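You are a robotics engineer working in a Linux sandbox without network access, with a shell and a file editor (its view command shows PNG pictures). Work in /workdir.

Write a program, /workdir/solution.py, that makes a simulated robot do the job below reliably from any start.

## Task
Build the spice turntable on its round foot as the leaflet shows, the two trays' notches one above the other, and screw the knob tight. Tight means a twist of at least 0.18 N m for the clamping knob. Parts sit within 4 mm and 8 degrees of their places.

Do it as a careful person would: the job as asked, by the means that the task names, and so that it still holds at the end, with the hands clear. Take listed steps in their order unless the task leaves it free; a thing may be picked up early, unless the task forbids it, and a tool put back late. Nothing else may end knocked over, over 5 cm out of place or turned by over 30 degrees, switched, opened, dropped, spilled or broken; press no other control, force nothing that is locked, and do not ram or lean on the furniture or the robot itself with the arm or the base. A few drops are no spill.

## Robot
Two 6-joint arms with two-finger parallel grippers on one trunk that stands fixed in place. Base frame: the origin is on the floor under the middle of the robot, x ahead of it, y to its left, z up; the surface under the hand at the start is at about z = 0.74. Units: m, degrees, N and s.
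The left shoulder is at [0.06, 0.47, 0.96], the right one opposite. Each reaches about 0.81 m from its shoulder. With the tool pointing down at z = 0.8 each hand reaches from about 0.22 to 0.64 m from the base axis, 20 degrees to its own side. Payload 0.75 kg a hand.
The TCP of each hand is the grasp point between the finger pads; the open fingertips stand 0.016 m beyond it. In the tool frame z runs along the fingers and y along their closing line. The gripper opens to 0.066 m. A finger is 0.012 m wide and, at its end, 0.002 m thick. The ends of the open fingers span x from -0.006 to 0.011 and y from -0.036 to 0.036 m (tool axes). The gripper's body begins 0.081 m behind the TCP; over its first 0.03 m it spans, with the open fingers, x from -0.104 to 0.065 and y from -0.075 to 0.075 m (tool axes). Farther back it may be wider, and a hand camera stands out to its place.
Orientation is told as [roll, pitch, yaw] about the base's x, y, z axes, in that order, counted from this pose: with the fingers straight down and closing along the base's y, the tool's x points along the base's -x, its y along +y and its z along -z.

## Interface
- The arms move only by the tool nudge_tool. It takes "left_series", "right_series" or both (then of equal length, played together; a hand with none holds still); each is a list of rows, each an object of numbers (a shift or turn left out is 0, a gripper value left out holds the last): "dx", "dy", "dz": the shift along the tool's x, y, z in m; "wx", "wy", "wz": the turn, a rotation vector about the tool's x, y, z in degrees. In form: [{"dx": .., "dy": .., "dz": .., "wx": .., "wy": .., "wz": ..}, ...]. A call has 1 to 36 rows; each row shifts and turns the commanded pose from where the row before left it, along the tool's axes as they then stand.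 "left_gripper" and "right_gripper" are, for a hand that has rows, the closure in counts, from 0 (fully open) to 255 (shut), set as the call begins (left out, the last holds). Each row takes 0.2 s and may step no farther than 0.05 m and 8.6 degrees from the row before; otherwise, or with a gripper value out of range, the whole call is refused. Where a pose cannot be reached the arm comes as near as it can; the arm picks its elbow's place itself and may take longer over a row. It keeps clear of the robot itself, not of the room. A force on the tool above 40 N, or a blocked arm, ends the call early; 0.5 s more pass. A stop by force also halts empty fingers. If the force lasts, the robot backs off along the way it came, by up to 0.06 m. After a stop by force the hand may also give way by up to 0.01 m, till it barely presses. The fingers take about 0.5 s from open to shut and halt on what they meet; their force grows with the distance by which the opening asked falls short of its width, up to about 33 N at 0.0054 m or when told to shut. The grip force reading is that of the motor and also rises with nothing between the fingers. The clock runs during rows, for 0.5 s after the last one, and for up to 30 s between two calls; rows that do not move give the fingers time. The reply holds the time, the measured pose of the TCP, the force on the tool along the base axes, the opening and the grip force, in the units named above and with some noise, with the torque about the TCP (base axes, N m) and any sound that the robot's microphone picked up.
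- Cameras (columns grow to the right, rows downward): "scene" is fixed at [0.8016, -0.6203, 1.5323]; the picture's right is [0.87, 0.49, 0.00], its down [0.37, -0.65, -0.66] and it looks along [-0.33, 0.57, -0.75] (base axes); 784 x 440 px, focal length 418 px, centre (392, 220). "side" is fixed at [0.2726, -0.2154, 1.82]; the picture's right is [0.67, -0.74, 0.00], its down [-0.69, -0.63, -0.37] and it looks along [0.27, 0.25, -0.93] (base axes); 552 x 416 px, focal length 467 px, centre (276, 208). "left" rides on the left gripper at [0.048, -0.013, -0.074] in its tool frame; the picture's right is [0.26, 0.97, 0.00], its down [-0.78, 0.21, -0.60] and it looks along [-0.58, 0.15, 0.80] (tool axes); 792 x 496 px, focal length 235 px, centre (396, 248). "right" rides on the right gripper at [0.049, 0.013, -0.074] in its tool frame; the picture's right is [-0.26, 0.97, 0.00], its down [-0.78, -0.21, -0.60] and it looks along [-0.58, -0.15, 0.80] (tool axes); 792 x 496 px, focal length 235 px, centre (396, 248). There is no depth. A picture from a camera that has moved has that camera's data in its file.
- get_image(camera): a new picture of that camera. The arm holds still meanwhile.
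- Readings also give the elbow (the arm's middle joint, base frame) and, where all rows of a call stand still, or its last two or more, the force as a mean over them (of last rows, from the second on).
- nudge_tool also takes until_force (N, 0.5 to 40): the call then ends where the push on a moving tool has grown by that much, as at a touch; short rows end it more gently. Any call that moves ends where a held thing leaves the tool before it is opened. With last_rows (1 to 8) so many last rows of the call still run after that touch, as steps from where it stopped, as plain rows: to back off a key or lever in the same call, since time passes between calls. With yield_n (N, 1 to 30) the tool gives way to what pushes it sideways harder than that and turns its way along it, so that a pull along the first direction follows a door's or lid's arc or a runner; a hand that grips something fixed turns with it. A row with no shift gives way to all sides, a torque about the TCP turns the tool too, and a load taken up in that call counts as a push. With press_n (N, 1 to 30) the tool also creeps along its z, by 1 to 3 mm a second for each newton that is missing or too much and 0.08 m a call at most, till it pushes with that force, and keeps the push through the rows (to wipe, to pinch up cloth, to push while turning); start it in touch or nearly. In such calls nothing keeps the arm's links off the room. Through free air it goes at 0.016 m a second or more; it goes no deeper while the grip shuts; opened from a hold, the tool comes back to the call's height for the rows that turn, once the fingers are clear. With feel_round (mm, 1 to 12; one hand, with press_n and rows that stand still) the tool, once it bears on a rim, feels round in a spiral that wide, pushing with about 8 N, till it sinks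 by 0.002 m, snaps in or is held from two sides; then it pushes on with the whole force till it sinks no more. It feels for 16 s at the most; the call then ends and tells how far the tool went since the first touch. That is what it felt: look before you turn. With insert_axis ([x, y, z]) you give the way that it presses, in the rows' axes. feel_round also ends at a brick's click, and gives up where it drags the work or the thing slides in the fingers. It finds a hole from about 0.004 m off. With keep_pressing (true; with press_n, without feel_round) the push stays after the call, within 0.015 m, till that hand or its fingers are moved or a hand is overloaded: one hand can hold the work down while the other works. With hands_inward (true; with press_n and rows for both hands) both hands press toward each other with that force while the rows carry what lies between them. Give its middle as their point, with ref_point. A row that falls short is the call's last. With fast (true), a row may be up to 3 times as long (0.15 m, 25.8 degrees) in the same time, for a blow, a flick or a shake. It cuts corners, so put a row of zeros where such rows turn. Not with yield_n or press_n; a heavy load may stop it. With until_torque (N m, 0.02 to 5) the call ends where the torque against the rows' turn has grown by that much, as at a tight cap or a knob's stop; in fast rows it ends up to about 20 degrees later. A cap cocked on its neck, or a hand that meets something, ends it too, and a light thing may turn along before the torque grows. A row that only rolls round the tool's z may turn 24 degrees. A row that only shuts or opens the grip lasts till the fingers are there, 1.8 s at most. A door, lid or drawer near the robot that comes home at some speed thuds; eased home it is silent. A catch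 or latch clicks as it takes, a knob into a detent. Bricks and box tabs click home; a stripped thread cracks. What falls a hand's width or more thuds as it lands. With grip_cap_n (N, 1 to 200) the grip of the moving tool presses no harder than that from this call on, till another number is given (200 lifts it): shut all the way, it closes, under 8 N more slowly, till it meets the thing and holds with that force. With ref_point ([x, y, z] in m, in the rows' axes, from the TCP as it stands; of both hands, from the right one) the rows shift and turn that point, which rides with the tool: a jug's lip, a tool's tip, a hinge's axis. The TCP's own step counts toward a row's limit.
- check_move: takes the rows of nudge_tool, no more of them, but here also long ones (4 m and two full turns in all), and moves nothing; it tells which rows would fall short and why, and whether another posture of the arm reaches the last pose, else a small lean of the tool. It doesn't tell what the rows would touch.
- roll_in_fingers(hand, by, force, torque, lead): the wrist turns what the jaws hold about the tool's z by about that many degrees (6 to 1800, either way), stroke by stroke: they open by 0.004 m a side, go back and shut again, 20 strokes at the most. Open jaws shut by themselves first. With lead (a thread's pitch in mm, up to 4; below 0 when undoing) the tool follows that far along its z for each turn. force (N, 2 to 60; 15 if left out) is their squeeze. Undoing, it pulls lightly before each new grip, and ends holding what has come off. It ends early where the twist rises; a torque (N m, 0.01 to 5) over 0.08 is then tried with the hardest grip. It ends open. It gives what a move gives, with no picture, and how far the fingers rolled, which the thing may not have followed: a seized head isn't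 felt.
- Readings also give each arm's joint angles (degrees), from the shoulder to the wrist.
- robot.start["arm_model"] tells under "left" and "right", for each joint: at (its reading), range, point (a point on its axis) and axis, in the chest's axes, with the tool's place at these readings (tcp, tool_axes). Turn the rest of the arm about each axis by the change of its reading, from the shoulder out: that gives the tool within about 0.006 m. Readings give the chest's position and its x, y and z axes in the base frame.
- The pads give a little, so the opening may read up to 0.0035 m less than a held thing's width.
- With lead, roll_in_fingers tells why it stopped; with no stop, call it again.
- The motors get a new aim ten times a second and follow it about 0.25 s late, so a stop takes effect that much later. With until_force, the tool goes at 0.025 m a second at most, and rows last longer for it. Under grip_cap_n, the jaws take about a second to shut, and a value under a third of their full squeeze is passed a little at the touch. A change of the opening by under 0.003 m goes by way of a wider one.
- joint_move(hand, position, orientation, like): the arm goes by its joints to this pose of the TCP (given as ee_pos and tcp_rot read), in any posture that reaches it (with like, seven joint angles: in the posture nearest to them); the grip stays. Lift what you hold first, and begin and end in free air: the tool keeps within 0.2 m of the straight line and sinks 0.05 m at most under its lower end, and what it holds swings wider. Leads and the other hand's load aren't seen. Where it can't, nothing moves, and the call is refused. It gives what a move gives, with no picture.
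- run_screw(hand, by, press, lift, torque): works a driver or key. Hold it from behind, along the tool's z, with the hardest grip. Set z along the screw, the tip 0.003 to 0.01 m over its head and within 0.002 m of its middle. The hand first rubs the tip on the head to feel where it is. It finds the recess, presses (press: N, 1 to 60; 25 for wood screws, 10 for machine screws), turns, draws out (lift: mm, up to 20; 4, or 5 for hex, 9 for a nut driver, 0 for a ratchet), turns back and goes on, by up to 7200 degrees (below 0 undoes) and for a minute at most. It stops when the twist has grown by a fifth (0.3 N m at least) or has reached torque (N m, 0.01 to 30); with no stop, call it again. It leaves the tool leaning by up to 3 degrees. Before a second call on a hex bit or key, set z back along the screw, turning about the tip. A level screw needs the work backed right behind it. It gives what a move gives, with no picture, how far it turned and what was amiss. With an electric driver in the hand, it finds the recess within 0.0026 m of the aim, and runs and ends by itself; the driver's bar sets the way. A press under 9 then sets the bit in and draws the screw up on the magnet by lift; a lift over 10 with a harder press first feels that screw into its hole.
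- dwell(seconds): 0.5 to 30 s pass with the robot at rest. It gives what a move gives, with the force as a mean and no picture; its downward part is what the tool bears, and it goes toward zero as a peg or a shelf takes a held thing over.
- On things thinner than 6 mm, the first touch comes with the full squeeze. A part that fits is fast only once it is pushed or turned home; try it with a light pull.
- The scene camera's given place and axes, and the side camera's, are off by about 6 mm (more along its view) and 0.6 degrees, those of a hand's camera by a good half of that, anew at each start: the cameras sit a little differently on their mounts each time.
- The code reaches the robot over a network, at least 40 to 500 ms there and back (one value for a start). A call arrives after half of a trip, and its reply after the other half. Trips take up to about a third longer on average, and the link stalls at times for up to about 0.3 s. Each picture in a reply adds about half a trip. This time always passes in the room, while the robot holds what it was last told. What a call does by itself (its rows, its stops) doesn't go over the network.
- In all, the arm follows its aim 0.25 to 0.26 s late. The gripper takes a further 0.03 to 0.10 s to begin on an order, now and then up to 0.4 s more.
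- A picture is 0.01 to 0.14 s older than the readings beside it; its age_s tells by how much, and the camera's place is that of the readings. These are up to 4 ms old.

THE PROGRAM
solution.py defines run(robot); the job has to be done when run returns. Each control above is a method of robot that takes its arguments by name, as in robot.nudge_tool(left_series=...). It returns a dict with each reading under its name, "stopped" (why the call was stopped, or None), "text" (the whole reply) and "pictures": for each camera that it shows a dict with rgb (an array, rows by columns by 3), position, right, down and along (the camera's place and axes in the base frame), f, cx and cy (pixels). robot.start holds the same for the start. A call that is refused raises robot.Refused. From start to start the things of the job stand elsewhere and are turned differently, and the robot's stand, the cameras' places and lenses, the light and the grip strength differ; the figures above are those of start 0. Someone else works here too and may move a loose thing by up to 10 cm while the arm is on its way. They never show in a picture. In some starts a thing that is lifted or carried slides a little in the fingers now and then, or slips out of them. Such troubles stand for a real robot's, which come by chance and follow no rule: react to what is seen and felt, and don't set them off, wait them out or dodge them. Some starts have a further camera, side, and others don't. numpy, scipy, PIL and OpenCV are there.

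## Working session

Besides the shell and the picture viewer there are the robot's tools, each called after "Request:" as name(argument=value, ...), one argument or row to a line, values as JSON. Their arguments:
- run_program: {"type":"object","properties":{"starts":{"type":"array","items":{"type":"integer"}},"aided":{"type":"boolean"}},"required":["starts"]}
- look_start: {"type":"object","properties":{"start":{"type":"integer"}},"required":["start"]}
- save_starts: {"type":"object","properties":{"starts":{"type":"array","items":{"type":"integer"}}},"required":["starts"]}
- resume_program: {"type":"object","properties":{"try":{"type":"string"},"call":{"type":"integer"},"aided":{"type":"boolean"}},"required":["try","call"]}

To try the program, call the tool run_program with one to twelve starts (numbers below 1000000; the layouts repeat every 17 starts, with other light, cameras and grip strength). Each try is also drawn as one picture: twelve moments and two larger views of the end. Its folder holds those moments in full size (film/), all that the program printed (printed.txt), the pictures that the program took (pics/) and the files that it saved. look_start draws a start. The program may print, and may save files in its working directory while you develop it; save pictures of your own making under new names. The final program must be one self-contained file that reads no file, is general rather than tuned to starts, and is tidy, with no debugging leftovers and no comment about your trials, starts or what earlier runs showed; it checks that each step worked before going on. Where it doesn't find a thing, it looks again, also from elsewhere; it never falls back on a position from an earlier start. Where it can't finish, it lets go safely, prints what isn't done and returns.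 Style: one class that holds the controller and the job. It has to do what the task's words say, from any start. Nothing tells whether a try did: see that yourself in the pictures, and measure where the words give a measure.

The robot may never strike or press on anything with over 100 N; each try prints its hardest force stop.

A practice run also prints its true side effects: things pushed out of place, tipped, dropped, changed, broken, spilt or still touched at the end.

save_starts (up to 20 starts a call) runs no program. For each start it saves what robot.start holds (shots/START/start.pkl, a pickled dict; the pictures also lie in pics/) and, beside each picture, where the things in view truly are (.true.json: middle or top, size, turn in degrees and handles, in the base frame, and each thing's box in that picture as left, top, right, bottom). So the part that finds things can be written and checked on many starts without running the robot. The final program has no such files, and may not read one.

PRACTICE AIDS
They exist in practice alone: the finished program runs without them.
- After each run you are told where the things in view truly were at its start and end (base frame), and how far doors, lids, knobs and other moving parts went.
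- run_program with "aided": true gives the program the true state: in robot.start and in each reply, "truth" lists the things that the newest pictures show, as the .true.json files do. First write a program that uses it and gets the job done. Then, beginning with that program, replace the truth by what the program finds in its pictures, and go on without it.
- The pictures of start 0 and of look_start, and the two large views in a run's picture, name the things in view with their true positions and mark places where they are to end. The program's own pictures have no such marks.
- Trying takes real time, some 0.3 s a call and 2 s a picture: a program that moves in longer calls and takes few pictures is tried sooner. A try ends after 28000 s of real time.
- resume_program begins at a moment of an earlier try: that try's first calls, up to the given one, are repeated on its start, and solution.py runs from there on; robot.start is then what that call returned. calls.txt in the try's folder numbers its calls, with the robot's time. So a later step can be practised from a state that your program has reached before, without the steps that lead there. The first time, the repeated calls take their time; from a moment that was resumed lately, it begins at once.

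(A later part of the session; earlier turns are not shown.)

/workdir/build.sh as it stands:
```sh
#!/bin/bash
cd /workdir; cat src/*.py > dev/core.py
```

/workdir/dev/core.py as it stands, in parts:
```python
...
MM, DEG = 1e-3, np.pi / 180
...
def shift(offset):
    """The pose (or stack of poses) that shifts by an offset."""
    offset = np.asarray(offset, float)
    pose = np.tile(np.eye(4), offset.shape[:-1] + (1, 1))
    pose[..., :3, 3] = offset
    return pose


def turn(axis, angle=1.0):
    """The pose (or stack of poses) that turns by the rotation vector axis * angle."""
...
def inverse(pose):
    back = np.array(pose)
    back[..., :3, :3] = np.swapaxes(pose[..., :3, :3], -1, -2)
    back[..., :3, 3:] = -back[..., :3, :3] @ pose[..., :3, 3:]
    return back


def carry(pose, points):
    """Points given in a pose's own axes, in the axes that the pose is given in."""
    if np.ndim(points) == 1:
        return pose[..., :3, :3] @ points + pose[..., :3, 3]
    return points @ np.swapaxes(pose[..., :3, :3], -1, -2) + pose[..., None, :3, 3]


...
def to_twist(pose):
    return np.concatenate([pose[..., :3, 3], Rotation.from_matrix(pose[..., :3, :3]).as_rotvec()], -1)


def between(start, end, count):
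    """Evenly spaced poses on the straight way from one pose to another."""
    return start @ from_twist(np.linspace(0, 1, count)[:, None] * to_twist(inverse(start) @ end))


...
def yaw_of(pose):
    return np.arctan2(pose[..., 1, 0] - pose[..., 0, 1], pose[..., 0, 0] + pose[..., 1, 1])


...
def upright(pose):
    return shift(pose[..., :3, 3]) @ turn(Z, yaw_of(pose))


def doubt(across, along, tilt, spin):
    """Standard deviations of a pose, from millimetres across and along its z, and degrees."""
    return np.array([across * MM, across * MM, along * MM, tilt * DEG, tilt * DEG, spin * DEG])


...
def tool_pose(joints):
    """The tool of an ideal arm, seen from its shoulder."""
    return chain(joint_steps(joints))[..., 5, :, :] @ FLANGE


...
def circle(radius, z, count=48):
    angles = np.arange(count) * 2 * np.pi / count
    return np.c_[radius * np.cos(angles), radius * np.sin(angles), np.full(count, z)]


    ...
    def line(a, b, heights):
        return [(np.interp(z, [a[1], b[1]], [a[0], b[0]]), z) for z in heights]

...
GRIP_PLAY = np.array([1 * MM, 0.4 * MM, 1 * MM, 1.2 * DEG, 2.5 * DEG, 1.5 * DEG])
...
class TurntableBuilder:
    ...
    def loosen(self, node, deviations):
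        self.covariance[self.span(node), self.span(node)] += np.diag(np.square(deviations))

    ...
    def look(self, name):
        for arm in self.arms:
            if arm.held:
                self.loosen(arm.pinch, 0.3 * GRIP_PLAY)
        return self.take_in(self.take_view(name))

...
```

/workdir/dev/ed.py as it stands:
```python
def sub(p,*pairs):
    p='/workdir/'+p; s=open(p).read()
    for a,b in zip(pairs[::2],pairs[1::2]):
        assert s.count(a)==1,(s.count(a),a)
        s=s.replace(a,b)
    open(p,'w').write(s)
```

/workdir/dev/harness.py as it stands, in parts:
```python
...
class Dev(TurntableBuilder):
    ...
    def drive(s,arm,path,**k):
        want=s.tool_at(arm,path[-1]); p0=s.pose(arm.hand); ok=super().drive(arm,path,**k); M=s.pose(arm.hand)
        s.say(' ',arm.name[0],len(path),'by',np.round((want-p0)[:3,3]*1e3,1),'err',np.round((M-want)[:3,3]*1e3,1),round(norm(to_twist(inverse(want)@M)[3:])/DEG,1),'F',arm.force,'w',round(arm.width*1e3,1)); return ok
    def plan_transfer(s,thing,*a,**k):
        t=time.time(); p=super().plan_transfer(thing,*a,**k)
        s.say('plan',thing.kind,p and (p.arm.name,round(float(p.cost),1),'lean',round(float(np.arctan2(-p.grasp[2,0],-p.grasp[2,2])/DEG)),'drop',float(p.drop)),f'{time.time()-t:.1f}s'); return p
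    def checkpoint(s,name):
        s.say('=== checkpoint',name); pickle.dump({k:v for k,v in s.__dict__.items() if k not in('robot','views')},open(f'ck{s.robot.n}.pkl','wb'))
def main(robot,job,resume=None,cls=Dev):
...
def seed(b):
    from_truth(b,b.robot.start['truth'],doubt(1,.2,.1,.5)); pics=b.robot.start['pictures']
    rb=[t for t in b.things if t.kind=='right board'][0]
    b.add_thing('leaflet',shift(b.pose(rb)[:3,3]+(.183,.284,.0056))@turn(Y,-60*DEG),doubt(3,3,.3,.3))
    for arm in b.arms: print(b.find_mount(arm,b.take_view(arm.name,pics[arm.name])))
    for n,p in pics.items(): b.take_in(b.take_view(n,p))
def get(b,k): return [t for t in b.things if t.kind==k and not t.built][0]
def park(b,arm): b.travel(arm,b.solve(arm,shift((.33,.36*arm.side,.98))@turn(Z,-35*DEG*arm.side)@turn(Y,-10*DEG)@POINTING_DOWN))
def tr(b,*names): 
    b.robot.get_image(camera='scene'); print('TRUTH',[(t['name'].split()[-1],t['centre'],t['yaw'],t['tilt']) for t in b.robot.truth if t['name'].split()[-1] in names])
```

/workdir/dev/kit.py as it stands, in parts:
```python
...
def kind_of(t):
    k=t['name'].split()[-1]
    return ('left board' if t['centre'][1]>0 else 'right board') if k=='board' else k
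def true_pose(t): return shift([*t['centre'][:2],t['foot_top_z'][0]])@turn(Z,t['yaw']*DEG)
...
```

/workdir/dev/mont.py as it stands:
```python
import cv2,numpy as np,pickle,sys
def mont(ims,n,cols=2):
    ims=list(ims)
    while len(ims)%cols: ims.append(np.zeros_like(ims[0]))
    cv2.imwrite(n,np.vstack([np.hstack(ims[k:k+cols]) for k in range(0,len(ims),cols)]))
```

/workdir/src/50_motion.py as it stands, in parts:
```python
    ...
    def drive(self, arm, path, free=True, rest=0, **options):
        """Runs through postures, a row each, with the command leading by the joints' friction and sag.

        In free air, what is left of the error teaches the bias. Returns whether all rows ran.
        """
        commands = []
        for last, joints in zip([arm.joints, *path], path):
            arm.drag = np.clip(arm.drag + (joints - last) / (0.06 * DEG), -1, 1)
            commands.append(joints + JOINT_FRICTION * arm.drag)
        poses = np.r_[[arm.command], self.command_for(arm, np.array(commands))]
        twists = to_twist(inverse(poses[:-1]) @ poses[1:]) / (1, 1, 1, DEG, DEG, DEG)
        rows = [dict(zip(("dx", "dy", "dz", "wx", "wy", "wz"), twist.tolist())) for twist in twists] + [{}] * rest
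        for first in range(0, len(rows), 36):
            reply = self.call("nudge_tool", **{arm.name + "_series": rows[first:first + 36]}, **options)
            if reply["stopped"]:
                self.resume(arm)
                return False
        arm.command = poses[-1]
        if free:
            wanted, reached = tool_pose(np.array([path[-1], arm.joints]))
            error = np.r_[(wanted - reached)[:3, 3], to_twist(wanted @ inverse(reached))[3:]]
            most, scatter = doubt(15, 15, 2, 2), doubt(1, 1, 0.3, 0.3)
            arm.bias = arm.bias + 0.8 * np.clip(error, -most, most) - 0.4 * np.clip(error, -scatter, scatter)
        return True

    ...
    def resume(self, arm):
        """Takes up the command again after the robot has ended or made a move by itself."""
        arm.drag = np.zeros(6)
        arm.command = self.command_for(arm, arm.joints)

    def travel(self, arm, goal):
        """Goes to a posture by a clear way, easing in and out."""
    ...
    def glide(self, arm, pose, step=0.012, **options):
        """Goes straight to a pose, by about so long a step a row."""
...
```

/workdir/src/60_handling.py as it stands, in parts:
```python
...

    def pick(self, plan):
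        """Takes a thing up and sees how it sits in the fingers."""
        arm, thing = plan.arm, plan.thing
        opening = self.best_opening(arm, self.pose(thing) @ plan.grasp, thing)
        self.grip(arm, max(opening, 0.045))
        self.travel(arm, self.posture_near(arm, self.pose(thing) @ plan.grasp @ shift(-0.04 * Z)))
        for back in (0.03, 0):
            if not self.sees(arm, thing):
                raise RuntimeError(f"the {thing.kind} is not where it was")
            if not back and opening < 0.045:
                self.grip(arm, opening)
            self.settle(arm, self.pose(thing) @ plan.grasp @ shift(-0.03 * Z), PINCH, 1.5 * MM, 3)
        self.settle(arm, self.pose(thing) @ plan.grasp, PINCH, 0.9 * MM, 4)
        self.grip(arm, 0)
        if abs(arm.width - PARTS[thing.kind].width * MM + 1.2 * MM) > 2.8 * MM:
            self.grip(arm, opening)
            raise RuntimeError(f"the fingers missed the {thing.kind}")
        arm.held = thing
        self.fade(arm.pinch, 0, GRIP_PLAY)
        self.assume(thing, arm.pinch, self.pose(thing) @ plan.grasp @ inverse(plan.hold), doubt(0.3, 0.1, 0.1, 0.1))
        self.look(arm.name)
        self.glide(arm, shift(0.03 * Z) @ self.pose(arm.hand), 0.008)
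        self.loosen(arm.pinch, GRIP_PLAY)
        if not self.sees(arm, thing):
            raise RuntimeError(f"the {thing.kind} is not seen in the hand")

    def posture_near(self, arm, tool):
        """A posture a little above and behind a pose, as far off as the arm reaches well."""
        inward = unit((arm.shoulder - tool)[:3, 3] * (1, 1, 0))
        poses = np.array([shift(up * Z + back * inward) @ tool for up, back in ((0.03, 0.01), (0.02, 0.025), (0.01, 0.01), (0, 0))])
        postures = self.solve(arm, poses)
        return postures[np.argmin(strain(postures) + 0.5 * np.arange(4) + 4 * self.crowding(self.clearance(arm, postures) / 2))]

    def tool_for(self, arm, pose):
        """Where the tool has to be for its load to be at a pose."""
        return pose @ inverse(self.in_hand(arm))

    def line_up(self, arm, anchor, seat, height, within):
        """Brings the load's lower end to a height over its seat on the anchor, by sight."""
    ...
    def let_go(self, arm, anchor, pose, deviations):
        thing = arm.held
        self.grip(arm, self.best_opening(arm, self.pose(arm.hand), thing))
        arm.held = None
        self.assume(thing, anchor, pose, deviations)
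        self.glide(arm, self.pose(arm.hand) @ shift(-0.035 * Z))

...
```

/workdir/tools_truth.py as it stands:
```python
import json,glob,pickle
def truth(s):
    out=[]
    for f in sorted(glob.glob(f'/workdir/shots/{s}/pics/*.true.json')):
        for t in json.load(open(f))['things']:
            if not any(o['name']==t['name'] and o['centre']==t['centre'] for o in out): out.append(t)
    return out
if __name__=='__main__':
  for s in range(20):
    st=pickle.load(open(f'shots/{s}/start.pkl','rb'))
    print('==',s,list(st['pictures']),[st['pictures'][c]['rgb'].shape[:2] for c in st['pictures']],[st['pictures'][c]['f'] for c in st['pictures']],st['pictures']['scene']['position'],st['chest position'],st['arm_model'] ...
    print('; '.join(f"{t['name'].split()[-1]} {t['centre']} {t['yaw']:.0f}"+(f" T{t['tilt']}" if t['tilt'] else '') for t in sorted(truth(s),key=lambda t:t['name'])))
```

View /workdir/start0/pics/000_scene.png

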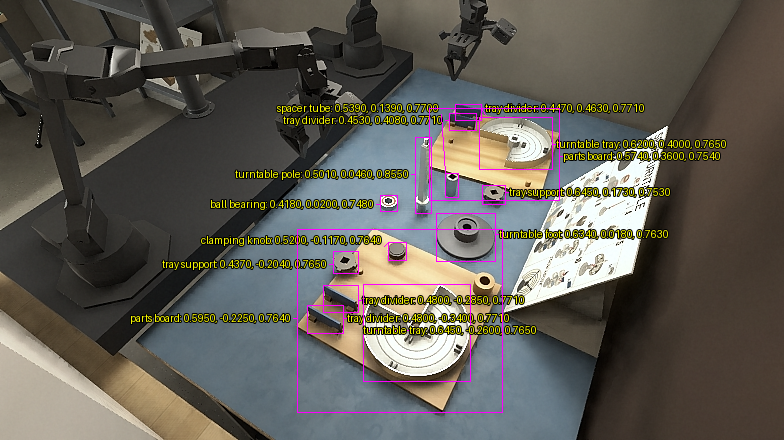

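```bash
cd /workdir && cat > dev/lay.py <<'E'
from kit import *
from tools_truth import truth
ims=[]
R={'foot':70,'bearing':22,'pole':17,'support':27,'tray':105,'knob':21,'tube':15,'collar':16}
for s in range(17):
    im=np.full((330,520,3),255,np.uint8); k=430
    P=lambda x,y:(int(260-y*k),int(330-(x-.1)*k))
    for side in (1,-1): cv2.circle(im,P(.06,.47*side),int(.545*k),(200,200,255),1); cv2.circle(im,P(.06,.47*side),int(.66*k),(230,230,230),1)
    cv2.line(im,P(.17,1),P(.17,-1),(0,0,0))
    for t in truth(s):
        kd=kind_of(t); c=t['centre']
        if 'board' in kd:
            M=true_pose(t); cv2.polylines(im,[np.array([P(*carry(M,np.array([a*.15,b*.165,0]))[:2]) for a,b in((1,1),(1,-1),(-1,-1),(-1,1))])],True,(0,150,200))
        elif kd=='divider':
            M=true_pose(t); cv2.line(im,P(*carry(M,X*.04)[:2]),P(*carry(M,-X*.04)[:2]),(200,0,0),2)
        elif kd in R:
            cv2.circle(im,P(*c[:2]),int(R[kd]*k/1000),(0,0,255) if t['tilt'] else (0,0,0),1); cv2.putText(im,kd[:2] if kd!='tray' else '',np.add(P(*c[:2]),(-7,4)).tolist(),0,.36,(0,120,0))
            if kd=='tray':
                M=true_pose(t)
                for v in (X,-Y): cv2.line(im,P(*c[:2]),P(*carry(M,v*.105)[:2]),(0,0,0))
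    cv2.putText(im,str(s),(5,20),0,.6,(0,0,0)); cv2.rectangle(im,(0,0),(519,329),(0,0,0)); ims.append(im)
mont(ims[:9],'v/lay1.png',3); mont(ims[9:],'v/lay2.png',3)
E
cd dev && export OMP_NUM_THREADS=1 && cd .. && ./build.sh && python dev/lay.py && python - <<'E'
import json
print(open('/workdir/shots/9/pics/000_scene.true.json').read()[:1500])
E
```

```text
{"time_s": 0.0, "things": [{"name": "turntable foot", "centre": [0.608, 0.041, 0.763], "size": [0.14, 0.14, 0.046], "yaw": -131.0, "tilt": 0, "foot_top_z": [0.74, 0.786], "box": [422, 190, 471, 229]}, {"name": "ball bearing", "centre": [0.403, 0.062, 0.748], "size": [0.044, 0.044, 0.016], "yaw": 75.0, "tilt": 0, "foot_top_z": [0.74, 0.756], "box": [375, 179, 390, 193]}, {"name": "turntable pole", "centre": [0.641, -0.1, 0.867], "size": [0.034, 0.034, 0.23], "yaw": -29.0, "tilt": 0, "foot_top_z": [0.752, 0.982], "box": [439, 192, 459, 252]}, {"name": "tray support", "centre": [0.383, 0.24, 0.753], "size": [0.058, 0.058, 0.026], "yaw": -102.0, "tilt": 0, "foot_top_z": [0.74, 0.766], "box": [388, 137, 404, 151]}, {"name": "tray divider", "centre": [0.471, 0.399, 0.771], "size": [0.08, 0.005, 0.038], "yaw": 0.0, "tilt": 0, "foot_top_z": [0.752, 0.79], "box": [424, 110, 448, 124]}, {"name": "tray divider", "centre": [0.472, 0.454, 0.771], "size": [0.08, 0.005, 0.038], "yaw": 0.0, "tilt": 0, "foot_top_z": [0.752, 0.79], "box": [429, 101, 452, 115]}, {"name": "turntable tray", "centre": [0.703, 0.469, 0.765], "size": [0.21, 0.21, 0.026], "yaw": 76.0, "tilt": 0, "foot_top_z": [0.752, 0.778], "box": [475, 99, 536, 145]}, {"name": "spacer tube", "centre": [0.461, 0.194, 0.782], "size": [0.029, 0.029, 0.06], "yaw": -104.0, "tilt": 0, "foot_top_z": [0.752, 0.812], "box": [410, 143, 420, 163]}, {"name": "tray support", "centre":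 [0.404, -0.194, 0.76], "size": [0.058, 0.058, 0.026], "yaw":
```

View /workdir/v/lay1.png

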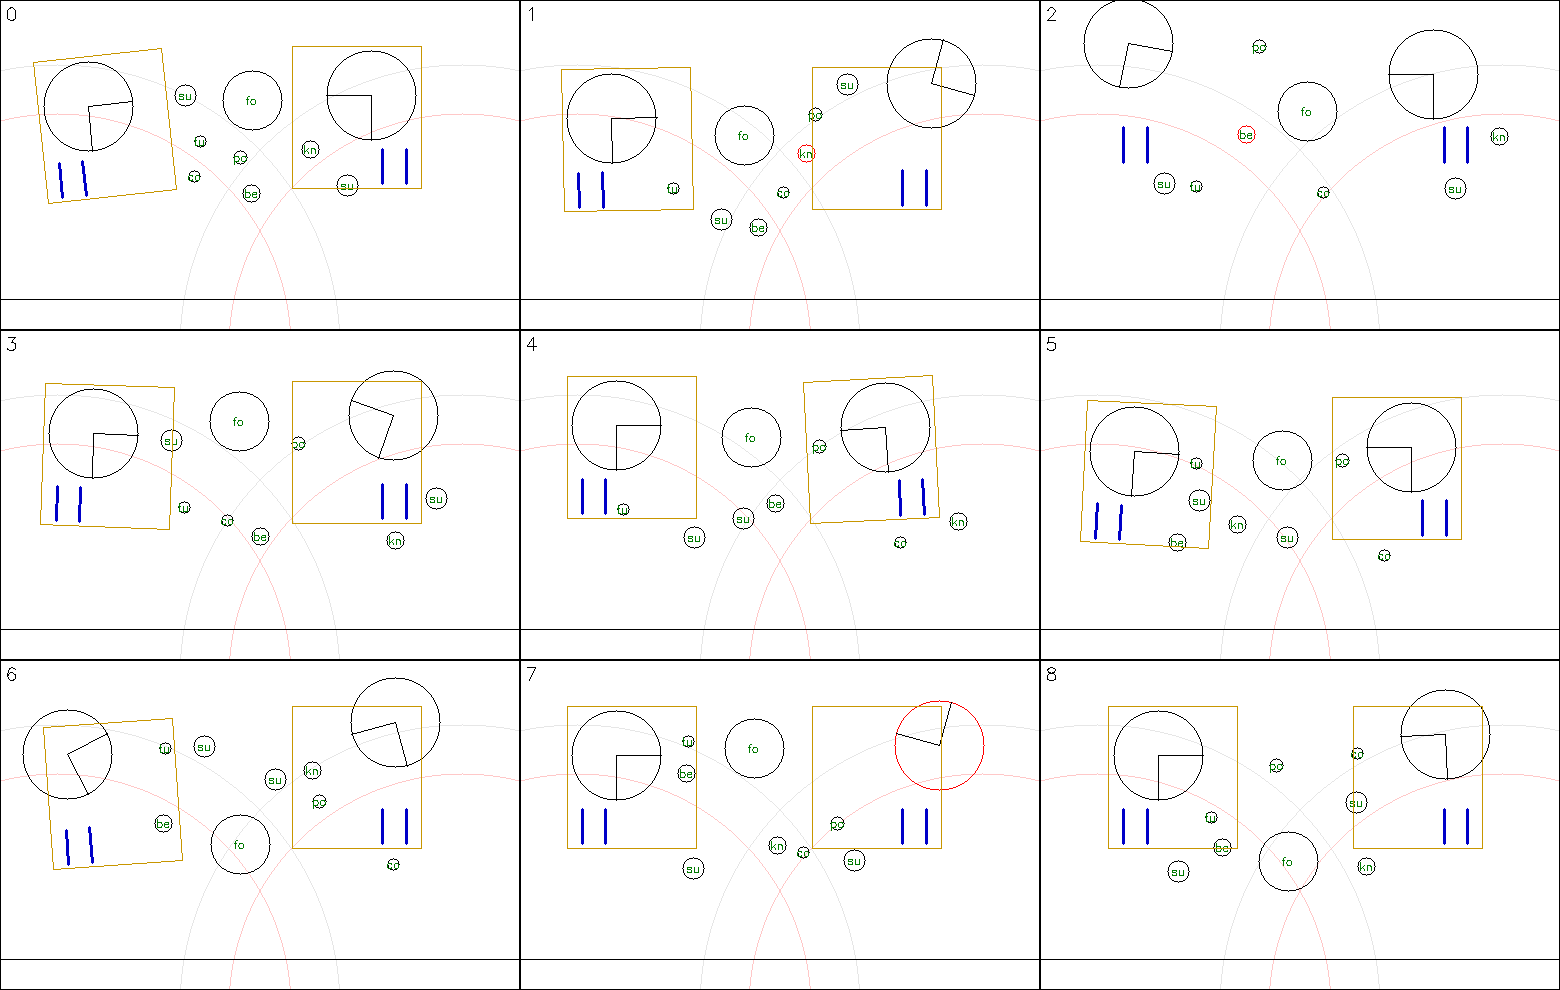

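View /workdir/v/lay2.png

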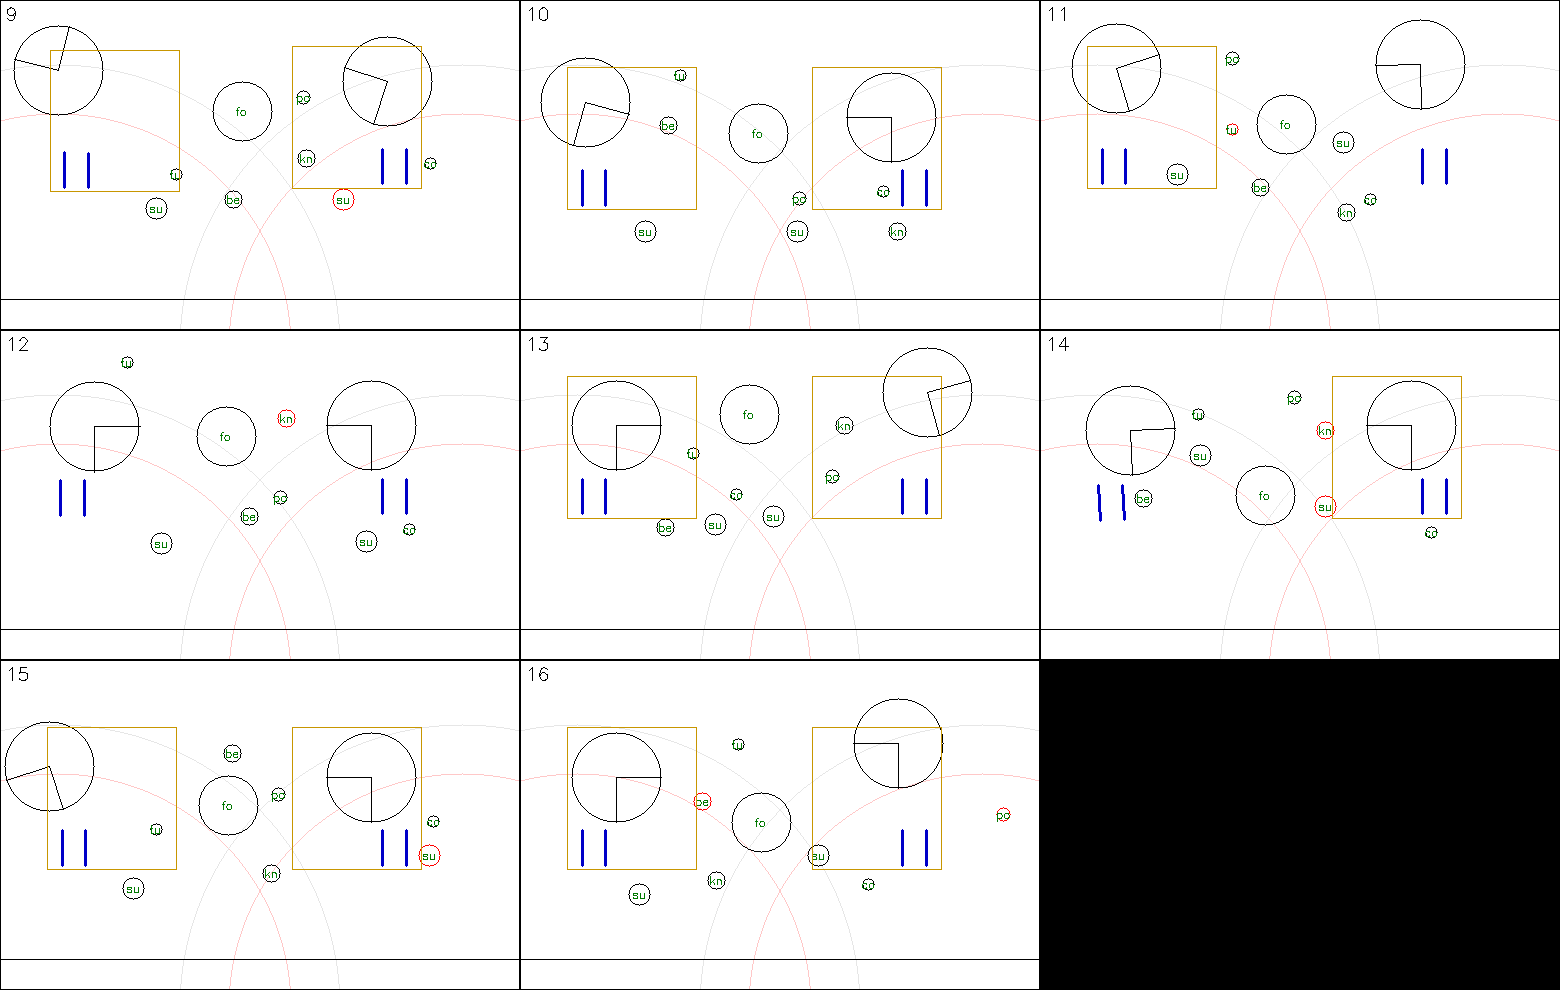

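```bash
cd /workdir && python - <<'E'
import sys; sys.path.insert(0,'dev')
from ed import sub
sub('src/50_motion.py','''            if reply["stopped"]:
                self.resume(arm)
                return False
''','''            if reply["stopped"]:
                arm.drag, arm.command = np.zeros(6), tool_pose(arm.joints)
                if free:
                    raise RuntimeError(f"the {arm.name} arm was stopped: {reply['stopped']}")
                return False
''')
sub('src/60_handling.py','''    def pick(self, plan):
        """Takes a thing up and sees how it sits in the fingers."""''','''    def take_hold(self, plan):
        """Grips a thing and sees how it sits in the fingers."""''',
'''        self.look(arm.name)
        self.glide(arm, shift(0.03 * Z) @ self.pose(arm.hand), 0.008)
''','''        self.look(arm.name)

    def pick(self, plan):
        arm, thing = plan.arm, plan.thing
        self.take_hold(plan)
        self.glide(arm, shift(0.03 * Z) @ self.pose(arm.hand), 0.008)
''')
open('src/60_handling.py','a').write('''
    def drag(self, arm, goal):
        """Slides the load over the table, the command leading by as much as it takes to move it."""
        bias, start = arm.bias, self.pose(arm.held)
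        arm.bias = bias + np.r_[0.02 * Z, 0, 0, 0]
        for pose in [*between(start, goal, int(norm((goal - start)[:3, 3]) / 0.015) + 2)[1:], goal]:
            tool = self.tool_for(arm, pose)
            self.glide(arm, tool, 5 * MM, free=False)
            arm.bias[:2] += 0.4 * np.clip((tool - self.pose(arm.hand))[:2, 3], -0.02, 0.02)
        arm.bias = bias
        self.drive(arm, [arm.joints], free=False, rest=2)
''')
E
./build.sh; cat > solution.py <<'E'
import sys;sys.path.insert(0,'/workdir/dev')
from harness import *
def off(b,t,anchor,seat): return np.round(to_twist(inverse(b.pose(anchor)@seat)@b.pose(t))/U,1)
def job(b):
    seed(b)
    for arm in b.arms: park(b,arm); b.look(arm.name)
    foot=get(b,'foot')
    p=b.plan_transfer(foot,shift((.31,-.015,.74))@upright(turn(Z,yaw_of(b.pose(foot))))@turn(Z,np.arange(-2,3)*10*DEG),np.abs(np.arange(-2,3))*.1); a=p.arm
    b.take_hold(p); b.drag(a,p.goal); b.loosen(a.pinch,2*GRIP_PLAY); b.look(a.name); M=upright(b.pose(foot)); M[2,3]=.74
    b.let_go(a,None,M,doubt(3,.2,.1,.1)); b.look(a.name); foot.built=True; print(b.pose(foot)[:3,3]); tr(b,'foot')
    b.checkpoint('foot'); last=p.arm
    for kind,z,entry in (('bearing',.040,.006),('pole',.0214,.035)):
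        t=get(b,kind); p=b.plan_transfer(t,b.pose(foot)@shift(z*Z)@turn(Z,np.arange(24)*15*DEG),entry=entry); a=p.arm
        if a is not last: park(b,last)
        last=a
        seat=inverse(b.pose(foot))@p.goal; b.pick(p)
        b.travel(a,b.posture_near(a,b.tool_for(a,shift((entry+.012)*Z)@p.goal)))
        b.line_up(a,foot,seat,entry+.004,.5*MM); b.checkpoint('over')
        for h in (entry-.003,entry-.008,-.005,-.015):
            b.glide(a,b.tool_for(a,shift(h*Z)@b.pose(foot)@seat),2*MM,free=False); b.look(a.name); print('OFF',h,off(b,t,foot,seat))
        b.glide(a,b.pose(a.hand),free=False)
        b.let_go(a,foot,b.pose(t),doubt(1,2,2,1)); t.built=True; b.look(a.name); print(off(b,t,foot,seat)); tr(b,'foot',kind); b.checkpoint(kind)
def run(robot): main(robot,job)
E
```

```text
(no output)
```

Request:
run_program(
  starts=[8],
  aided=true,
)

```text
start 8: the program ran to its end; ended at 166 s after 149 calls; force stops 0; side effects: sc pole is still touched; picture: runs/015_start8/film.png
truly, at the start (base frame, m): turntable foot middle [0.398, 0.026, 0.763], turned 14.0 degrees; ball bearing middle [0.431, 0.18, 0.76], turned -3.0 degrees; turntable pole middle [0.622, 0.055, 0.855], turned 35.0 degrees; tray support middle [0.375, 0.282, 0.753], turned 79.0 degrees; tray divider middle [0.48, 0.355, 0.771], turned 0.0 degrees; tray divider middle [0.48, 0.41, 0.771], turned 0.0 degrees; turntable tray middle [0.645, 0.33, 0.765], turned -90.0 degrees; spacer tube middle [0.502, 0.206, 0.782], turned -177.0 degrees; tray support middle [0.536, -0.132, 0.765], turned 118.0 degrees; tray divider middle [0.48, -0.335, 0.771], turned 0.0 degrees; tray divider middle [0.48, -0.39, 0.771], turned 0.0 degrees; turntable tray middle [0.694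, -0.339, 0.765], turned -178.0 degrees; top collar middle [0.65, -0.134, 0.76], turned 25.0 degrees; clamping knob middle [0.387, -0.154, 0.752], turned 118.0 degrees; parts board middle [0.595, 0.295, 0.754], turned -90.0 degrees; parts board middle [0.595, -0.275, 0.764], turned -90.0 degrees
truly, at the end (base frame, m): turntable foot middle [0.312, -0.015, 0.763], turned 12.0 degrees; ball bearing middle [0.313, -0.015, 0.793], turned -83.0 degrees; turntable pole middle [0.31, 0.003, 0.893], turned -13.0 degrees; tray support middle [0.375, 0.282, 0.753], turned 79.0 degrees; tray divider middle [0.48, 0.355, 0.771], turned 0.0 degrees; tray divider middle [0.48, 0.41, 0.771], turned 0.0 degrees; turntable tray middle [0.645, 0.33, 0.765], turned -90.0 degrees; spacer tube middle [0.502, 0.206, 0.782], turned -177.0 degrees; tray support middle [0.536, -0.132, 0.765], turned 118.0 degrees; tray divider middle [0.48, -0.335, 0.771], turned 0.0 degrees; tray divider middle [0.48, -0.39, 0.771], turned 0.0 degrees; turntable tray middle [0.694, -0.339, 0.765], turned -178.0 degrees; top collar middle [0.65, -0.134, 0.76], turned 25.0 degrees; clamping knob middle [0.387, -0.154, 0.752], turned 118.0 degrees; parts board middle [0.595, -0.275, 0.764], turned -90.0 degrees
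```

```bash
cd /workdir && W=170 ./o
```

```text
True
True
[0 0s] look scene tray34 tray60 righ74 left82 foot70 leaf82 pole67 supp56 bear72 supp75 knob44 divi51 divi48 coll79 divi69 tube59 divi85 
[0 0s] look right foot83 righ77 tray62 left73 bear60 supp64 supp51 tube86 knob49 tray51 leaf95 coll60 divi47 divi55 divi0 
[0 0s] look left tray67 foot88 left64 knob78 righ60 bear76 supp64 leaf87 tube82 supp66 divi31 divi9 
[0 0s] look side tray77 tray68 left79 leaf78 righ64 foot72 pole73 supp44 supp68 knob68 divi84 coll53 tube47 divi75 divi68 bear53 divi58 
[1 6s] l 10 by [-23.8 158.3 -9.7] err [-1.4 -2.7 -2.2] 0.3 F [2.3 -0.9 1.3] w 65.9
[2 6s] look left left63 tray63 leaf81 pole66 supp65 righ48 foot66 tube66 divi72 bear51 divi58 
[3 10s] r 12 by [-9.9 -251.6 -22.8] err [-1.2 3.2 -2.2] 0.5 F [2.1 0.2 -0.1] w 65.9
[4 10s] look right righ74 tray63 leaf96 pole65 supp63 divi66 foot83 knob57 divi77 coll44 tray52 left67 tube52 
[4 10s] plan foot ('left', 0.2, 'lean', 20, 'drop', 0.0) 0.5s
[6 15s] l 15 by [66.8 -307.6 -129.8] err [2.1 1.9 2.8] 0.6 F [-2.5 2.5 0.7] w 65.9
[7 15s] look left foot89 pole69 righ62 tray61 leaf95 knob53 divi80 divi75 supp57 
[8 17s] l 4 by [1.4 -16.8 -38.6] err [1. 1.5 1.3] 0.2 F [-2.3 3. 0.1] w 65.9
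[9 18s] l 1 by [-1. -1.5 -1.3] err [1.7 0.6 0.8] 0.2 F [-2.8 3.4 1.3] w 65.9
[10 19s] l 1 by [-1.7 -0.6 -0.8] err [0.1 0.3 -1.] 0.2 F [0.3 -0.6 0.8] w 65.9
[11 19s] look left foot92 tray69 righ65 knob62 divi87 leaf89 divi78 supp58 pole31 coll0 
[12 20s] l 3 by [-2.2 -10.6 -26.7] err [-0.2 -0.9 0.5] 0.5 F [-2.5 3.6 0.8] w 65.9
[13 21s] l 1 by [0.2 0.9 -0.5] err [-0.4 -1.3 1.] 0.2 F [1.9 -0.9 0.] w 65.9
[14 22s] l 1 by [0.4 1.3 -1.] err [-0.6 -1.2 0.9] 0.3 F [1.7 -2.1 -0.4] w 65.9
[15 23s] l 1 by [0.6 1.2 -0.9] err [-0.3 -0.8 0.9] 0.3 F [2.4 -2.1 -1.] w 65.9
[17 24s] look left foot*89 tray69 righ62 knob69 divi87 leaf91 divi78 coll54 supp75 [-0.8 -0.3 -0. 0.2 -0.1 0.3]
[18 27s] l 3 by [-12.5 -5.7 -0.] err [6.1 10.4 0.9] 1.7 F [7.9 -6.5 -10.8] w 56.6
[19 28s] l 5 by [-18.6 -16.1 -0.9] err [15.7 18.4 1.6] 2.8 F [9.4 -1.5 -8.1] w 56.0
[20 31s] l 8 by [-28.2 -24.1 -1.6] err [2.7 6.2 1.9] 2.7 F [4.3 -0.5 -9.9] w 56.0
[21 32s] l 4 by [-15.2 -12. -1.9] err [9.4 9.3 2.2] 3.0 F [7.4 3.8 -5.4] w 56.0
[22 34s] l 6 by [-21.9 -15. -2.2] err [-4.4 -0.9 2.2] 2.7 F [4. 2.7 -5.4] w 56.0
[23 35s] l 2 by [-8.1 -4.8 -2.2] err [5.8 2.8 2.3] 2.8 F [7.9 2. -4.9] w 56.0
[24 36s] l 5 by [-18.3 -8.5 -2.3] err [-0.7 -0.5 2.6] 2.8 F [5.1 2.9 -5.1] w 56.0
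[25 37s] l 1 by [0.7 0.5 -2.6] err [-0.7 -0.5 2.5] 2.5 F [4.2 3.8 -4.6] w 56.0
[26 38s] l 1 by [-0. 0. 0.] err [0.1 -0. 0.2] 0.4 F [1.3 -2.7 1.7] w 56.0
[27 38s] look left foot*91 righ69 knob72 tray63 divi79 supp71 divi80 leaf82 [0.6 -0.2 2.2 -0.2 -1.7 0.6]
[29 42s] l 3 by [0.9 10.9 33.2] err [-0.7 1.5 -5.4] 0.2 F [1. -3.2 -1.2] w 65.9
[30 42s] look left foot85 righ70 tray61 knob66 divi76 leaf91 divi73 supp3 
[0.31 -0.02 0.74]
TRUTH [('foot', [0.312, -0.015, 0.763], 12.0, 0)]
[31 42s] === checkpoint foot
[31 42s] plan bearing ('left', 1.5, 'lean', 10, 'drop', 0.0) 1.3s
[33 49s] l 18 by [103.3 189.3 32.1] err [-2. -1.5 -0.6] 0.2 F [3.2 -2.2 -0.9] w 65.9
[34 49s] look left left87 tray59 supp84 bear85 leaf95 tube89 divi74 divi79 pole80 righ77 
[35 51s] l 4 by [12.2 -5.2 -37.8] err [0.2 -1.8 3.1] 0.5 F [-2.5 1.8 1.2] w 65.9
[36 51s] l 1 by [-0.2 1.8 -3.1] err [0.7 -0.4 -0.2] 0.3 F [0.5 -0.9 0.5] w 65.9
[37 51s] look left left90 supp87 tray52 bear89 tube89 divi78 leaf96 divi52 pole81 
[38 53s] l 1 by [-0.5 0.1 0.9] err [0.1 1.2 -1.5] 0.3 F [-1.4 2.1 0.3] w 65.9
[39 54s] l 3 by [4.8 -1.3 -28.1] err [-0.2 -0.8 1.8] 0.0 F [-1.8 2.1 0.7] w 65.9
[40 55s] l 1 by [0.2 0.8 -1.8] err [-0.5 -0.3 0.4] 0.2 F [0.3 -0.7 1.2] w 65.9
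[42 56s] look left left85 bear*93 supp88 tray52 tube86 divi79 divi55 leaf92 righ71 coll71 [0. -0. -0.5 -0. 0.7 -0.]
[43 58s] l 4 by [-0. 0. 30.] err [-0.9 0.4 -2.9] 0.6 F [-0.3 -0.4 -3.6] w 43.2
[44 58s] look left left92 supp86 bear*92 tray55 tube92 divi68 divi83 leaf94 coll68 righ85 [-0.1 -0. -0.3 0. 0.3 0.]
[45 63s] l 16 by [-124.6 -187.5 47.7] err [2.1 3.9 0.6] 0.6 F [-1.7 3.8 -0.5] w 43.2
[46 63s] look left bear*88 foot+73 tray55 pole76 knob71 righ68 divi78 leaf93 divi61 supp24 [-0. -0.1 -0.4 0.1 0.4 0.1]
[47 65s] l 4 by [1.7 -13.2 -39.1] err [-0. 1.3 0.7] 0.3 F [-2.2 4.1 -0.6] w 43.2
[48 66s] l 1 by [0. -1.3 -0.7] err [0.4 0.3 -0.4] 0.2 F [-1.3 3.4 0.5] w 43.2
[49 66s] l 1 by [-0.4 -0.3 0.4] err [0.5 0.1 -0.3] 0.2 F [-1.1 1.6 0.1] w 43.2
[50 67s] l 1 by [-0.5 -0.1 0.3] err [0.5 -0. -0.4] 0.2 F [-0.3 1.7 -1.] w 43.2
[51 68s] l 1 by [-0.5 0. 0.4] err [0.5 -0.1 -0.4] 0.2 F [-0.9 2.4 0.2] w 43.2
[52 69s] l 1 by [-0.5 0.1 0.4] err [0.1 0.2 0.2] 0.3 F [-2.8 1.9 -0.6] w 43.2
[53 69s] look left bear*93 foot+89 righ67 tray66 knob71 divi82 supp65 leaf93 divi76 pole25 [0. -0.1 -0.5 0. 0.6 0.2]
[54 70s] l 1 by [-0.9 -0.1 0.4] err [-0.7 -0.2 -0.8] 0.4 F [1.5 -2.7 -1.8] w 43.2
[55 71s] l 1 by [0.7 0.2 0.8] err [-2. -0. -2.] 0.5 F [0.7 -4.4 -2.2] w 43.2
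[56 72s] l 1 by [2. 0. 2.] err [-1.4 0.9 -2.6] 0.1 F [2.2 -4.4 -2.8] w 43.2
[57 73s] l 1 by [1.4 -0.9 2.6] err [-0.3 0.4 -0.3] 0.2 F [-0.5 -1.5 -2.6] w 43.2
[58 74s] l 1 by [0.3 -0.4 0.3] err [0.4 -0.8 1.3] 0.2 F [-0.8 0.4 -3.] w 43.2
[59 74s] l 1 by [-0.4 0.8 -1.3] err [0.2 -0.6 1.5] 0.3 F [1.2 -1.1 -1.6] w 43.2
[60 75s] l 1 by [-0.2 0.6 -1.5] err [0.4 0.5 0.1] 0.1 F [2.6 -2.7 -0.8] w 43.2
[61 75s] look left bear*92 foot+88 righ70 tray66 knob72 supp63 divi82 leaf93 divi76 pole31 [0. -0.1 -0.5 0.1 0.6 0.3]
[62 76s] l 1 by [-1.5 -1. 0.] err [0.8 0.6 -0.] 0.2 F [0.8 -1.6 -1.6] w 43.2
[63 77s] l 1 by [-0.8 -0.6 0.] err [0.5 0.8 0.2] 0.3 F [-2.4 1.7 -1.3] w 43.2
[64 78s] l 1 by [-0.5 -0.8 -0.2] err [1. -0.6 1.8] 0.1 F [-1.1 3.2 -0.3] w 43.2
[65 79s] l 1 by [-1. 0.6 -1.8] err [0.7 0.1 0.5] 0.2 F [0.1 -0.7 -0.5] w 43.2
[66 80s] l 1 by [-0.7 -0.1 -0.5] err [0.1 0.1 -0.1] 0.1 F [-1. 1. -0.7] w 43.2
[67 80s] look left bear*91 foot+85 righ67 tray65 knob70 supp66 divi83 leaf93 divi74 pole45 [0.1 -0.1 -0.6 0.1 0.6 0.4]
[68 81s] l 1 by [-0.8 -0.4 0.1] err [-0.1 -0.3 -0.1] 0.1 F [-0.2 -1. -1.8] w 43.2
[69 81s] look left bear*91 foot+88 righ68 tray67 knob69 supp64 divi84 leaf93 divi72 pole40 [0.1 -0.1 -0.6 0.1 0.6 0.4]
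[70 82s] l 1 by [-0.7 -0.4 0.2] err [-0.8 -0.1 -0.9] 0.2 F [1.4 -3.8 -2.3] w 43.2
[71 83s] l 1 by [0.8 0.1 0.9] err [-0.5 -0.7 -0.1] 0.1 F [0.8 -0.3 -2.3] w 43.2
[72 84s] l 1 by [0.5 0.7 0.1] err [0. -0.6 0.1] 0.2 F [2. -2.2 -2.1] w 43.2
[73 85s] l 1 by [-0. 0.6 -0.1] err [-1.2 0.2 -0.9] 0.3 F [1.5 -2.1 -1.9] w 43.2
[74 86s] l 1 by [1.2 -0.2 0.9] err [0.4 -0.4 0.5] 0.2 F [1.9 -0.7 -2.7] w 43.2
[75 86s] l 1 by [-0.4 0.4 -0.5] err [0.6 0.5 -0.8] 0.2 F [2.2 -3.5 -2.9] w 43.2
[76 87s] l 1 by [-0.6 -0.5 0.8] err [0.7 0.6 0.3] 0.1 F [-0.4 1.3 -2.1] w 43.2
[76 87s] === checkpoint over
[77 89s] l 4 by [-0.7 -0.6 -7.3] err [0.8 -0.4 4.5] 0.5 F [0.7 1.7 3.8] w 43.2
[78 89s] look left bear*91 foot+90 righ70 tray64 knob75 supp63 divi84 leaf93 divi78 pole29 [-0. -0.1 -0.5 0.1 0.5 0.4]
OFF 0.003 [0.6 1.5 7.1 0.1 -0.4 -0.3]
[79 91s] l 5 by [-1.5 0.1 -9.1] err [0.8 -2.4 8.9] 1.0 F [-1.1 1.9 7.5] w 43.2
[80 91s] look left bear*87 foot+89 righ69 tray58 knob61 supp71 divi81 leaf93 divi76 [-0.1 -0.1 -0.4 -0. 0.9 0.4]
OFF -0.002 [2.3 1.4 6.8 0.1 -0.5 -0.2]
[81 93s] l 7 by [-1.7 1.8 -11.8] err [1.1 -2.4 11.7] 0.9 F [-2.6 4.9 12.2] w 43.2
[82 93s] look left bear*88 foot+88 righ71 tray58 knob68 supp65 divi82 leaf93 divi76 [-0.1 -0.1 -0.4 -0.1 0.9 0.4]
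OFF -0.005 [2.6 1.7 6.7 0.4 -0.8 -0.2]
[83 97s] l 11 by [-2. 2. -21.7] err [2. -4. 18.1] 1.7 F [-2.6 7.3 16.4] w 43.4
[84 97s] look left bear*68 foot+87 righ68 tray58 knob60 supp69 divi66 leaf93 divi76 [-0.1 -0.1 -1.1 0.7 1.3 0.3]
OFF -0.015 [4.4 1.6 3.9 -0.6 -1.2 0.1]
[85 98s] l 1 by [0. -0. -0.] err [-1. -0.8 -0.2] 0.2 F [0.3 1.5 5.7] w 43.4
[87 101s] l 3 by [-1.4 7.5 34.2] err [-0.5 -0.1 -1.4] 0.2 F [1.5 -3.3 -0.2] w 65.9
[88 101s] look left foot+90 righ68 tray61 bear+87 knob73 pole66 divi85 leaf91 divi79 supp48 coll38 
[2.2 1.2 5.5 3.9 -8.4 0.4]
TRUTH [('foot', [0.312, -0.015, 0.763], 12.0, 0), ('bearing', [0.313, -0.016, 0.792], -80.0, 11)]
[89 101s] === checkpoint bearing
[89 101s] plan pole ('left', 0.4, 'lean', 40, 'drop', 0.0) 2.0s
[91 108s] l 16 by [283. 97.4 135.7] err [-2.7 -3.7 3.3] 0.4 F [-5. 2.2 0.6] w 45.0
[92 108s] look left tray70 leaf91 righ75 pole74 supp73 divi91 left84 divi0 coll75 
[93 111s] l 4 by [13.4 -8.7 -39.3] err [-0.6 -0.9 1.5] 0.5 F [-4.8 2.6 0.1] w 45.0
[94 111s] look left leaf94 tray62 righ73 pole86 supp79 divi89 left82 divi0 coll77 
[96 113s] l 1 by [-0.1 0.9 -2.5] err [0.8 -0.4 1.4] 0.4 F [-5.4 3. -0.4] w 38.1
[97 114s] l 3 by [10.6 -15.2 -24.3] err [0.7 0.6 1.8] 0.3 F [-5.5 3.6 0.4] w 38.1
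[98 115s] l 1 by [-0.6 -0.7 -1.7] err [0.4 0.5 -1.8] 0.4 F [-0.4 0.9 0.9] w 38.1
[99 116s] l 1 by [-0.4 -0.5 1.8] err [-0.5 0.2 -2.4] 0.6 F [-0.7 0.4 -0.7] w 38.1
[100 116s] l 1 by [0.5 -0.2 2.4] err [-0.1 -0.1 -1.9] 0.4 F [2. -0.5 -0.5] w 38.1
[102 117s] look left tray70 righ76 pole*82 supp81 leaf96 divi91 left58 coll78 divi86 [-0.1 -0.4 -0.2 0.6 -0.1 -0.1]
[103 120s] l 4 by [-0.2 0.2 29.9] err [0.3 -1.3 -7.] 0.6 F [-2.5 2.9 -2.4] w 15.4
[104 120s] look left tray68 righ71 pole*80 leaf97 supp80 divi92 left93 coll73 divi67 [-0.2 -0.5 -0.2 0.7 -0.1 0.1]
[105 124s] l 15 by [-309.7 -61.1 77.3] err [1.1 1.9 -0.1] 0.8 F [3.2 -1.8 -2.1] w 15.4
[106 124s] look left tray68 pole*88 righ74 supp77 knob75 coll88 divi66 divi75 foot+78 [-0.3 -0.5 -0.2 1.1 0.1 0.2]
[107 126s] l 4 by [1.6 -9.9 -38.] err [-0.3 1.6 3.5] 0.6 F [-0.3 -0.1 -1.5] w 15.4
[108 126s] l 1 by [0.3 -1.6 -3.5] err [-0.9 0.4 0.9] 0.4 F [0.3 -0.9 -1.] w 15.4
[109 127s] l 1 by [0.9 -0.4 -0.9] err [-0.2 -0.3 0.6] 0.1 F [-2.3 3. -1.7] w 15.4
[110 128s] l 1 by [0.2 0.3 -0.6] err [-0.3 0.3 -1.9] 0.2 F [2.2 -1.9 -0.9] w 15.4
[111 129s] l 1 by [0.3 -0.3 1.9] err [-0.6 -0. 0.2] 0.2 F [-1.9 2.1 -1.9] w 15.4
[112 130s] l 1 by [0.6 0. -0.2] err [-0.1 -0.3 0.3] 0.2 F [0.3 -0.5 -0.1] w 15.4
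[113 130s] l 1 by [0.1 0.3 -0.3] err [-0.2 -0.3 0.2] 0.2 F [0.1 -1.2 -0.9] w 15.4
[114 130s] look left tray67 pole*87 righ80 supp75 knob77 divi72 foot+87 divi81 coll84 [-0.3 -0.4 -0.2 1.1 0.1 0.3]
[115 132s] l 1 by [-1.1 0. 0.5] err [-0. -0.1 -0.4] 0.1 F [2.2 -1.8 -1.5] w 15.4
[116 132s] look left tray66 pole*85 righ80 supp72 knob76 divi73 foot+87 divi80 coll83 [-0.4 -0.4 -0.1 1.1 0.2 0.3]
[117 133s] l 1 by [-1. -0.1 0.5] err [-0.3 -0.1 -0.8] 0.2 F [2.4 -3.7 -1.5] w 15.4
[118 134s] l 1 by [0.3 0.1 0.8] err [-0.4 -0. -1.1] 0.1 F [2.3 -2.9 -1.7] w 15.4
[119 135s] l 1 by [0.4 0. 1.1] err [-1. 0.2 -0.5] 0.3 F [-1. 0.3 -3.6] w 15.4
[120 136s] l 1 by [1. -0.2 0.5] err [0. -0.5 0.4] 0.2 F [0.3 -0.4 -2.] w 15.4
[121 136s] l 1 by [-0. 0.5 -0.4] err [0.6 -0.1 0.7] 0.2 F [1.9 -2.1 -1.9] w 15.4
[122 137s] l 1 by [-0.6 0.1 -0.7] err [0.8 0.5 0.1] 0.3 F [2. -1.9 -1.5] w 15.4
[123 138s] l 1 by [-0.8 -0.5 -0.1] err [0.6 0.5 0.9] 0.1 F [-2. 2.9 -2.1] w 15.4
[124 138s] look left tray68 pole*86 righ79 supp79 knob79 divi72 divi85 foot+86 coll83 [-0.4 -0.4 -0.1 1.1 0.2 0.3]
[125 139s] l 1 by [-1.5 -0.6 -0.6] err [0.5 0.3 0.4] 0.2 F [3. -3. -0.7] w 15.4
[126 140s] l 1 by [-0.5 -0.3 -0.4] err [-0.6 0.2 -1.] 0.3 F [2.7 -2.4 -1.5] w 15.4
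[127 141s] l 1 by [0.6 -0.2 1.] err [-0.8 0.1 1.3] 0.4 F [-2.4 3.4 -1.7] w 15.4
[128 142s] l 1 by [0.8 -0.1 -1.3] err [0.2 -0. 0.] 0.2 F [-0.7 0.5 -0.3] w 15.4
[129 142s] look left tray70 pole*85 righ80 supp73 knob76 divi70 foot+83 divi76 coll84 [-0.4 -0.4 -0.1 1.1 0.2 0.3]
[130 143s] l 1 by [-1.4 -0. 0.5] err [0.5 0.3 -0.7] 0.3 F [0.5 -1. -1.6] w 15.4
[131 144s] l 1 by [-0.5 -0.3 0.7] err [0.1 0.6 -0.9] 0.2 F [0.2 0.1 -3.] w 15.4
[132 145s] l 1 by [-0.1 -0.6 0.9] err [0.5 -0. -0.] 0.1 F [-0.4 0.2 -3.9] w 15.4
[133 146s] l 1 by [-0.5 0. 0.] err [0.5 -0.1 0.3] 0.2 F [1.4 -1.2 -3.] w 15.4
[134 146s] l 1 by [-0.5 0.1 -0.3] err [-0.6 0.4 -0.6] 0.2 F [1.4 -2.2 -2.7] w 15.4
[135 147s] l 1 by [0.6 -0.4 0.6] err [-0.8 -0.7 1.] 0.3 F [-0.8 0. -3.3] w 15.4
[136 148s] l 1 by [0.8 0.7 -1.] err [0. -0. -1.2] 0.3 F [2.4 -2.9 -1.7] w 15.4
[136 148s] === checkpoint over
[137 149s] l 3 by [-0. 0. -5.8] err [-0.3 -0.2 1.8] 0.1 F [0.2 0.4 -0.1] w 15.4
[138 149s] look left tray70 pole*88 righ83 supp73 knob77 divi72 foot+90 divi83 coll81 [-0.4 -0.4 -0.1 1.2 0.2 0.3]
OFF 0.032 [0.6 -0. 33.5 -0. 0. -0.1]
[139 151s] l 4 by [-0.6 0.1 -6.5] err [-0.3 -0.7 4.1] 0.4 F [0.2 1.1 2.2] w 15.4
[140 151s] look left tray70 pole*87 righ81 supp75 knob80 divi72 foot+92 divi84 coll82 [-0.4 -0.4 -0.1 1.2 0.3 0.2]
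OFF 0.027000000000000003 [0.5 -0.4 30.8 -0.1 0.1 0.3]
[141 156s] l 18 by [-0.8 0.4 -35.8] err [-2.7 -9.9 33.6] 3.9 F [-1.1 0. 18.9] w 15.7
[142 156s] look left tray72 pole*77 righ78 supp79 knob73 divi75 divi84 [-0.6 -0.2 -0. 1.8 2.5 -0.5]
OFF -0.005 [4.1 -14.3 28.7 -1.3 -0.8 0.4]
[143 161s] l 23 by [1.7 10.5 -43.5] err [-5.5 -15.5 41.9] 4.9 F [-2. -0.6 22.9] w 15.8
[144 161s] look left tray70 pole*80 righ78 supp79 knob78 divi75 divi86 [-0.7 -0.1 0.1 1.9 6.4 -0.7]
OFF -0.015 [6. -17.8 26.8 -0.4 -1.6 0.5]
[145 162s] l 1 by [-0. 0. 0.] err [-2.7 0.4 -0.4] 0.5 F [-1.5 2.1 0.1] w 15.7
[147 165s] l 3 by [6.4 24.6 24.] err [-0.8 -2.1 1.] 0.4 F [1.7 -2.3 0.1] w 37.8
[148 165s] look left tray72 righ77 supp78 pole+0 knob80 divi78 divi84 
[2.1 -18.9 26.4 -0.6 -1.2 0.2]
TRUTH [('foot', [0.312, -0.015, 0.763], 12.0, 0), ('pole', [0.31, 0.003, 0.893], -13.0, 10)]
[149 165s] === checkpoint pole
real 212 cpu 23
```

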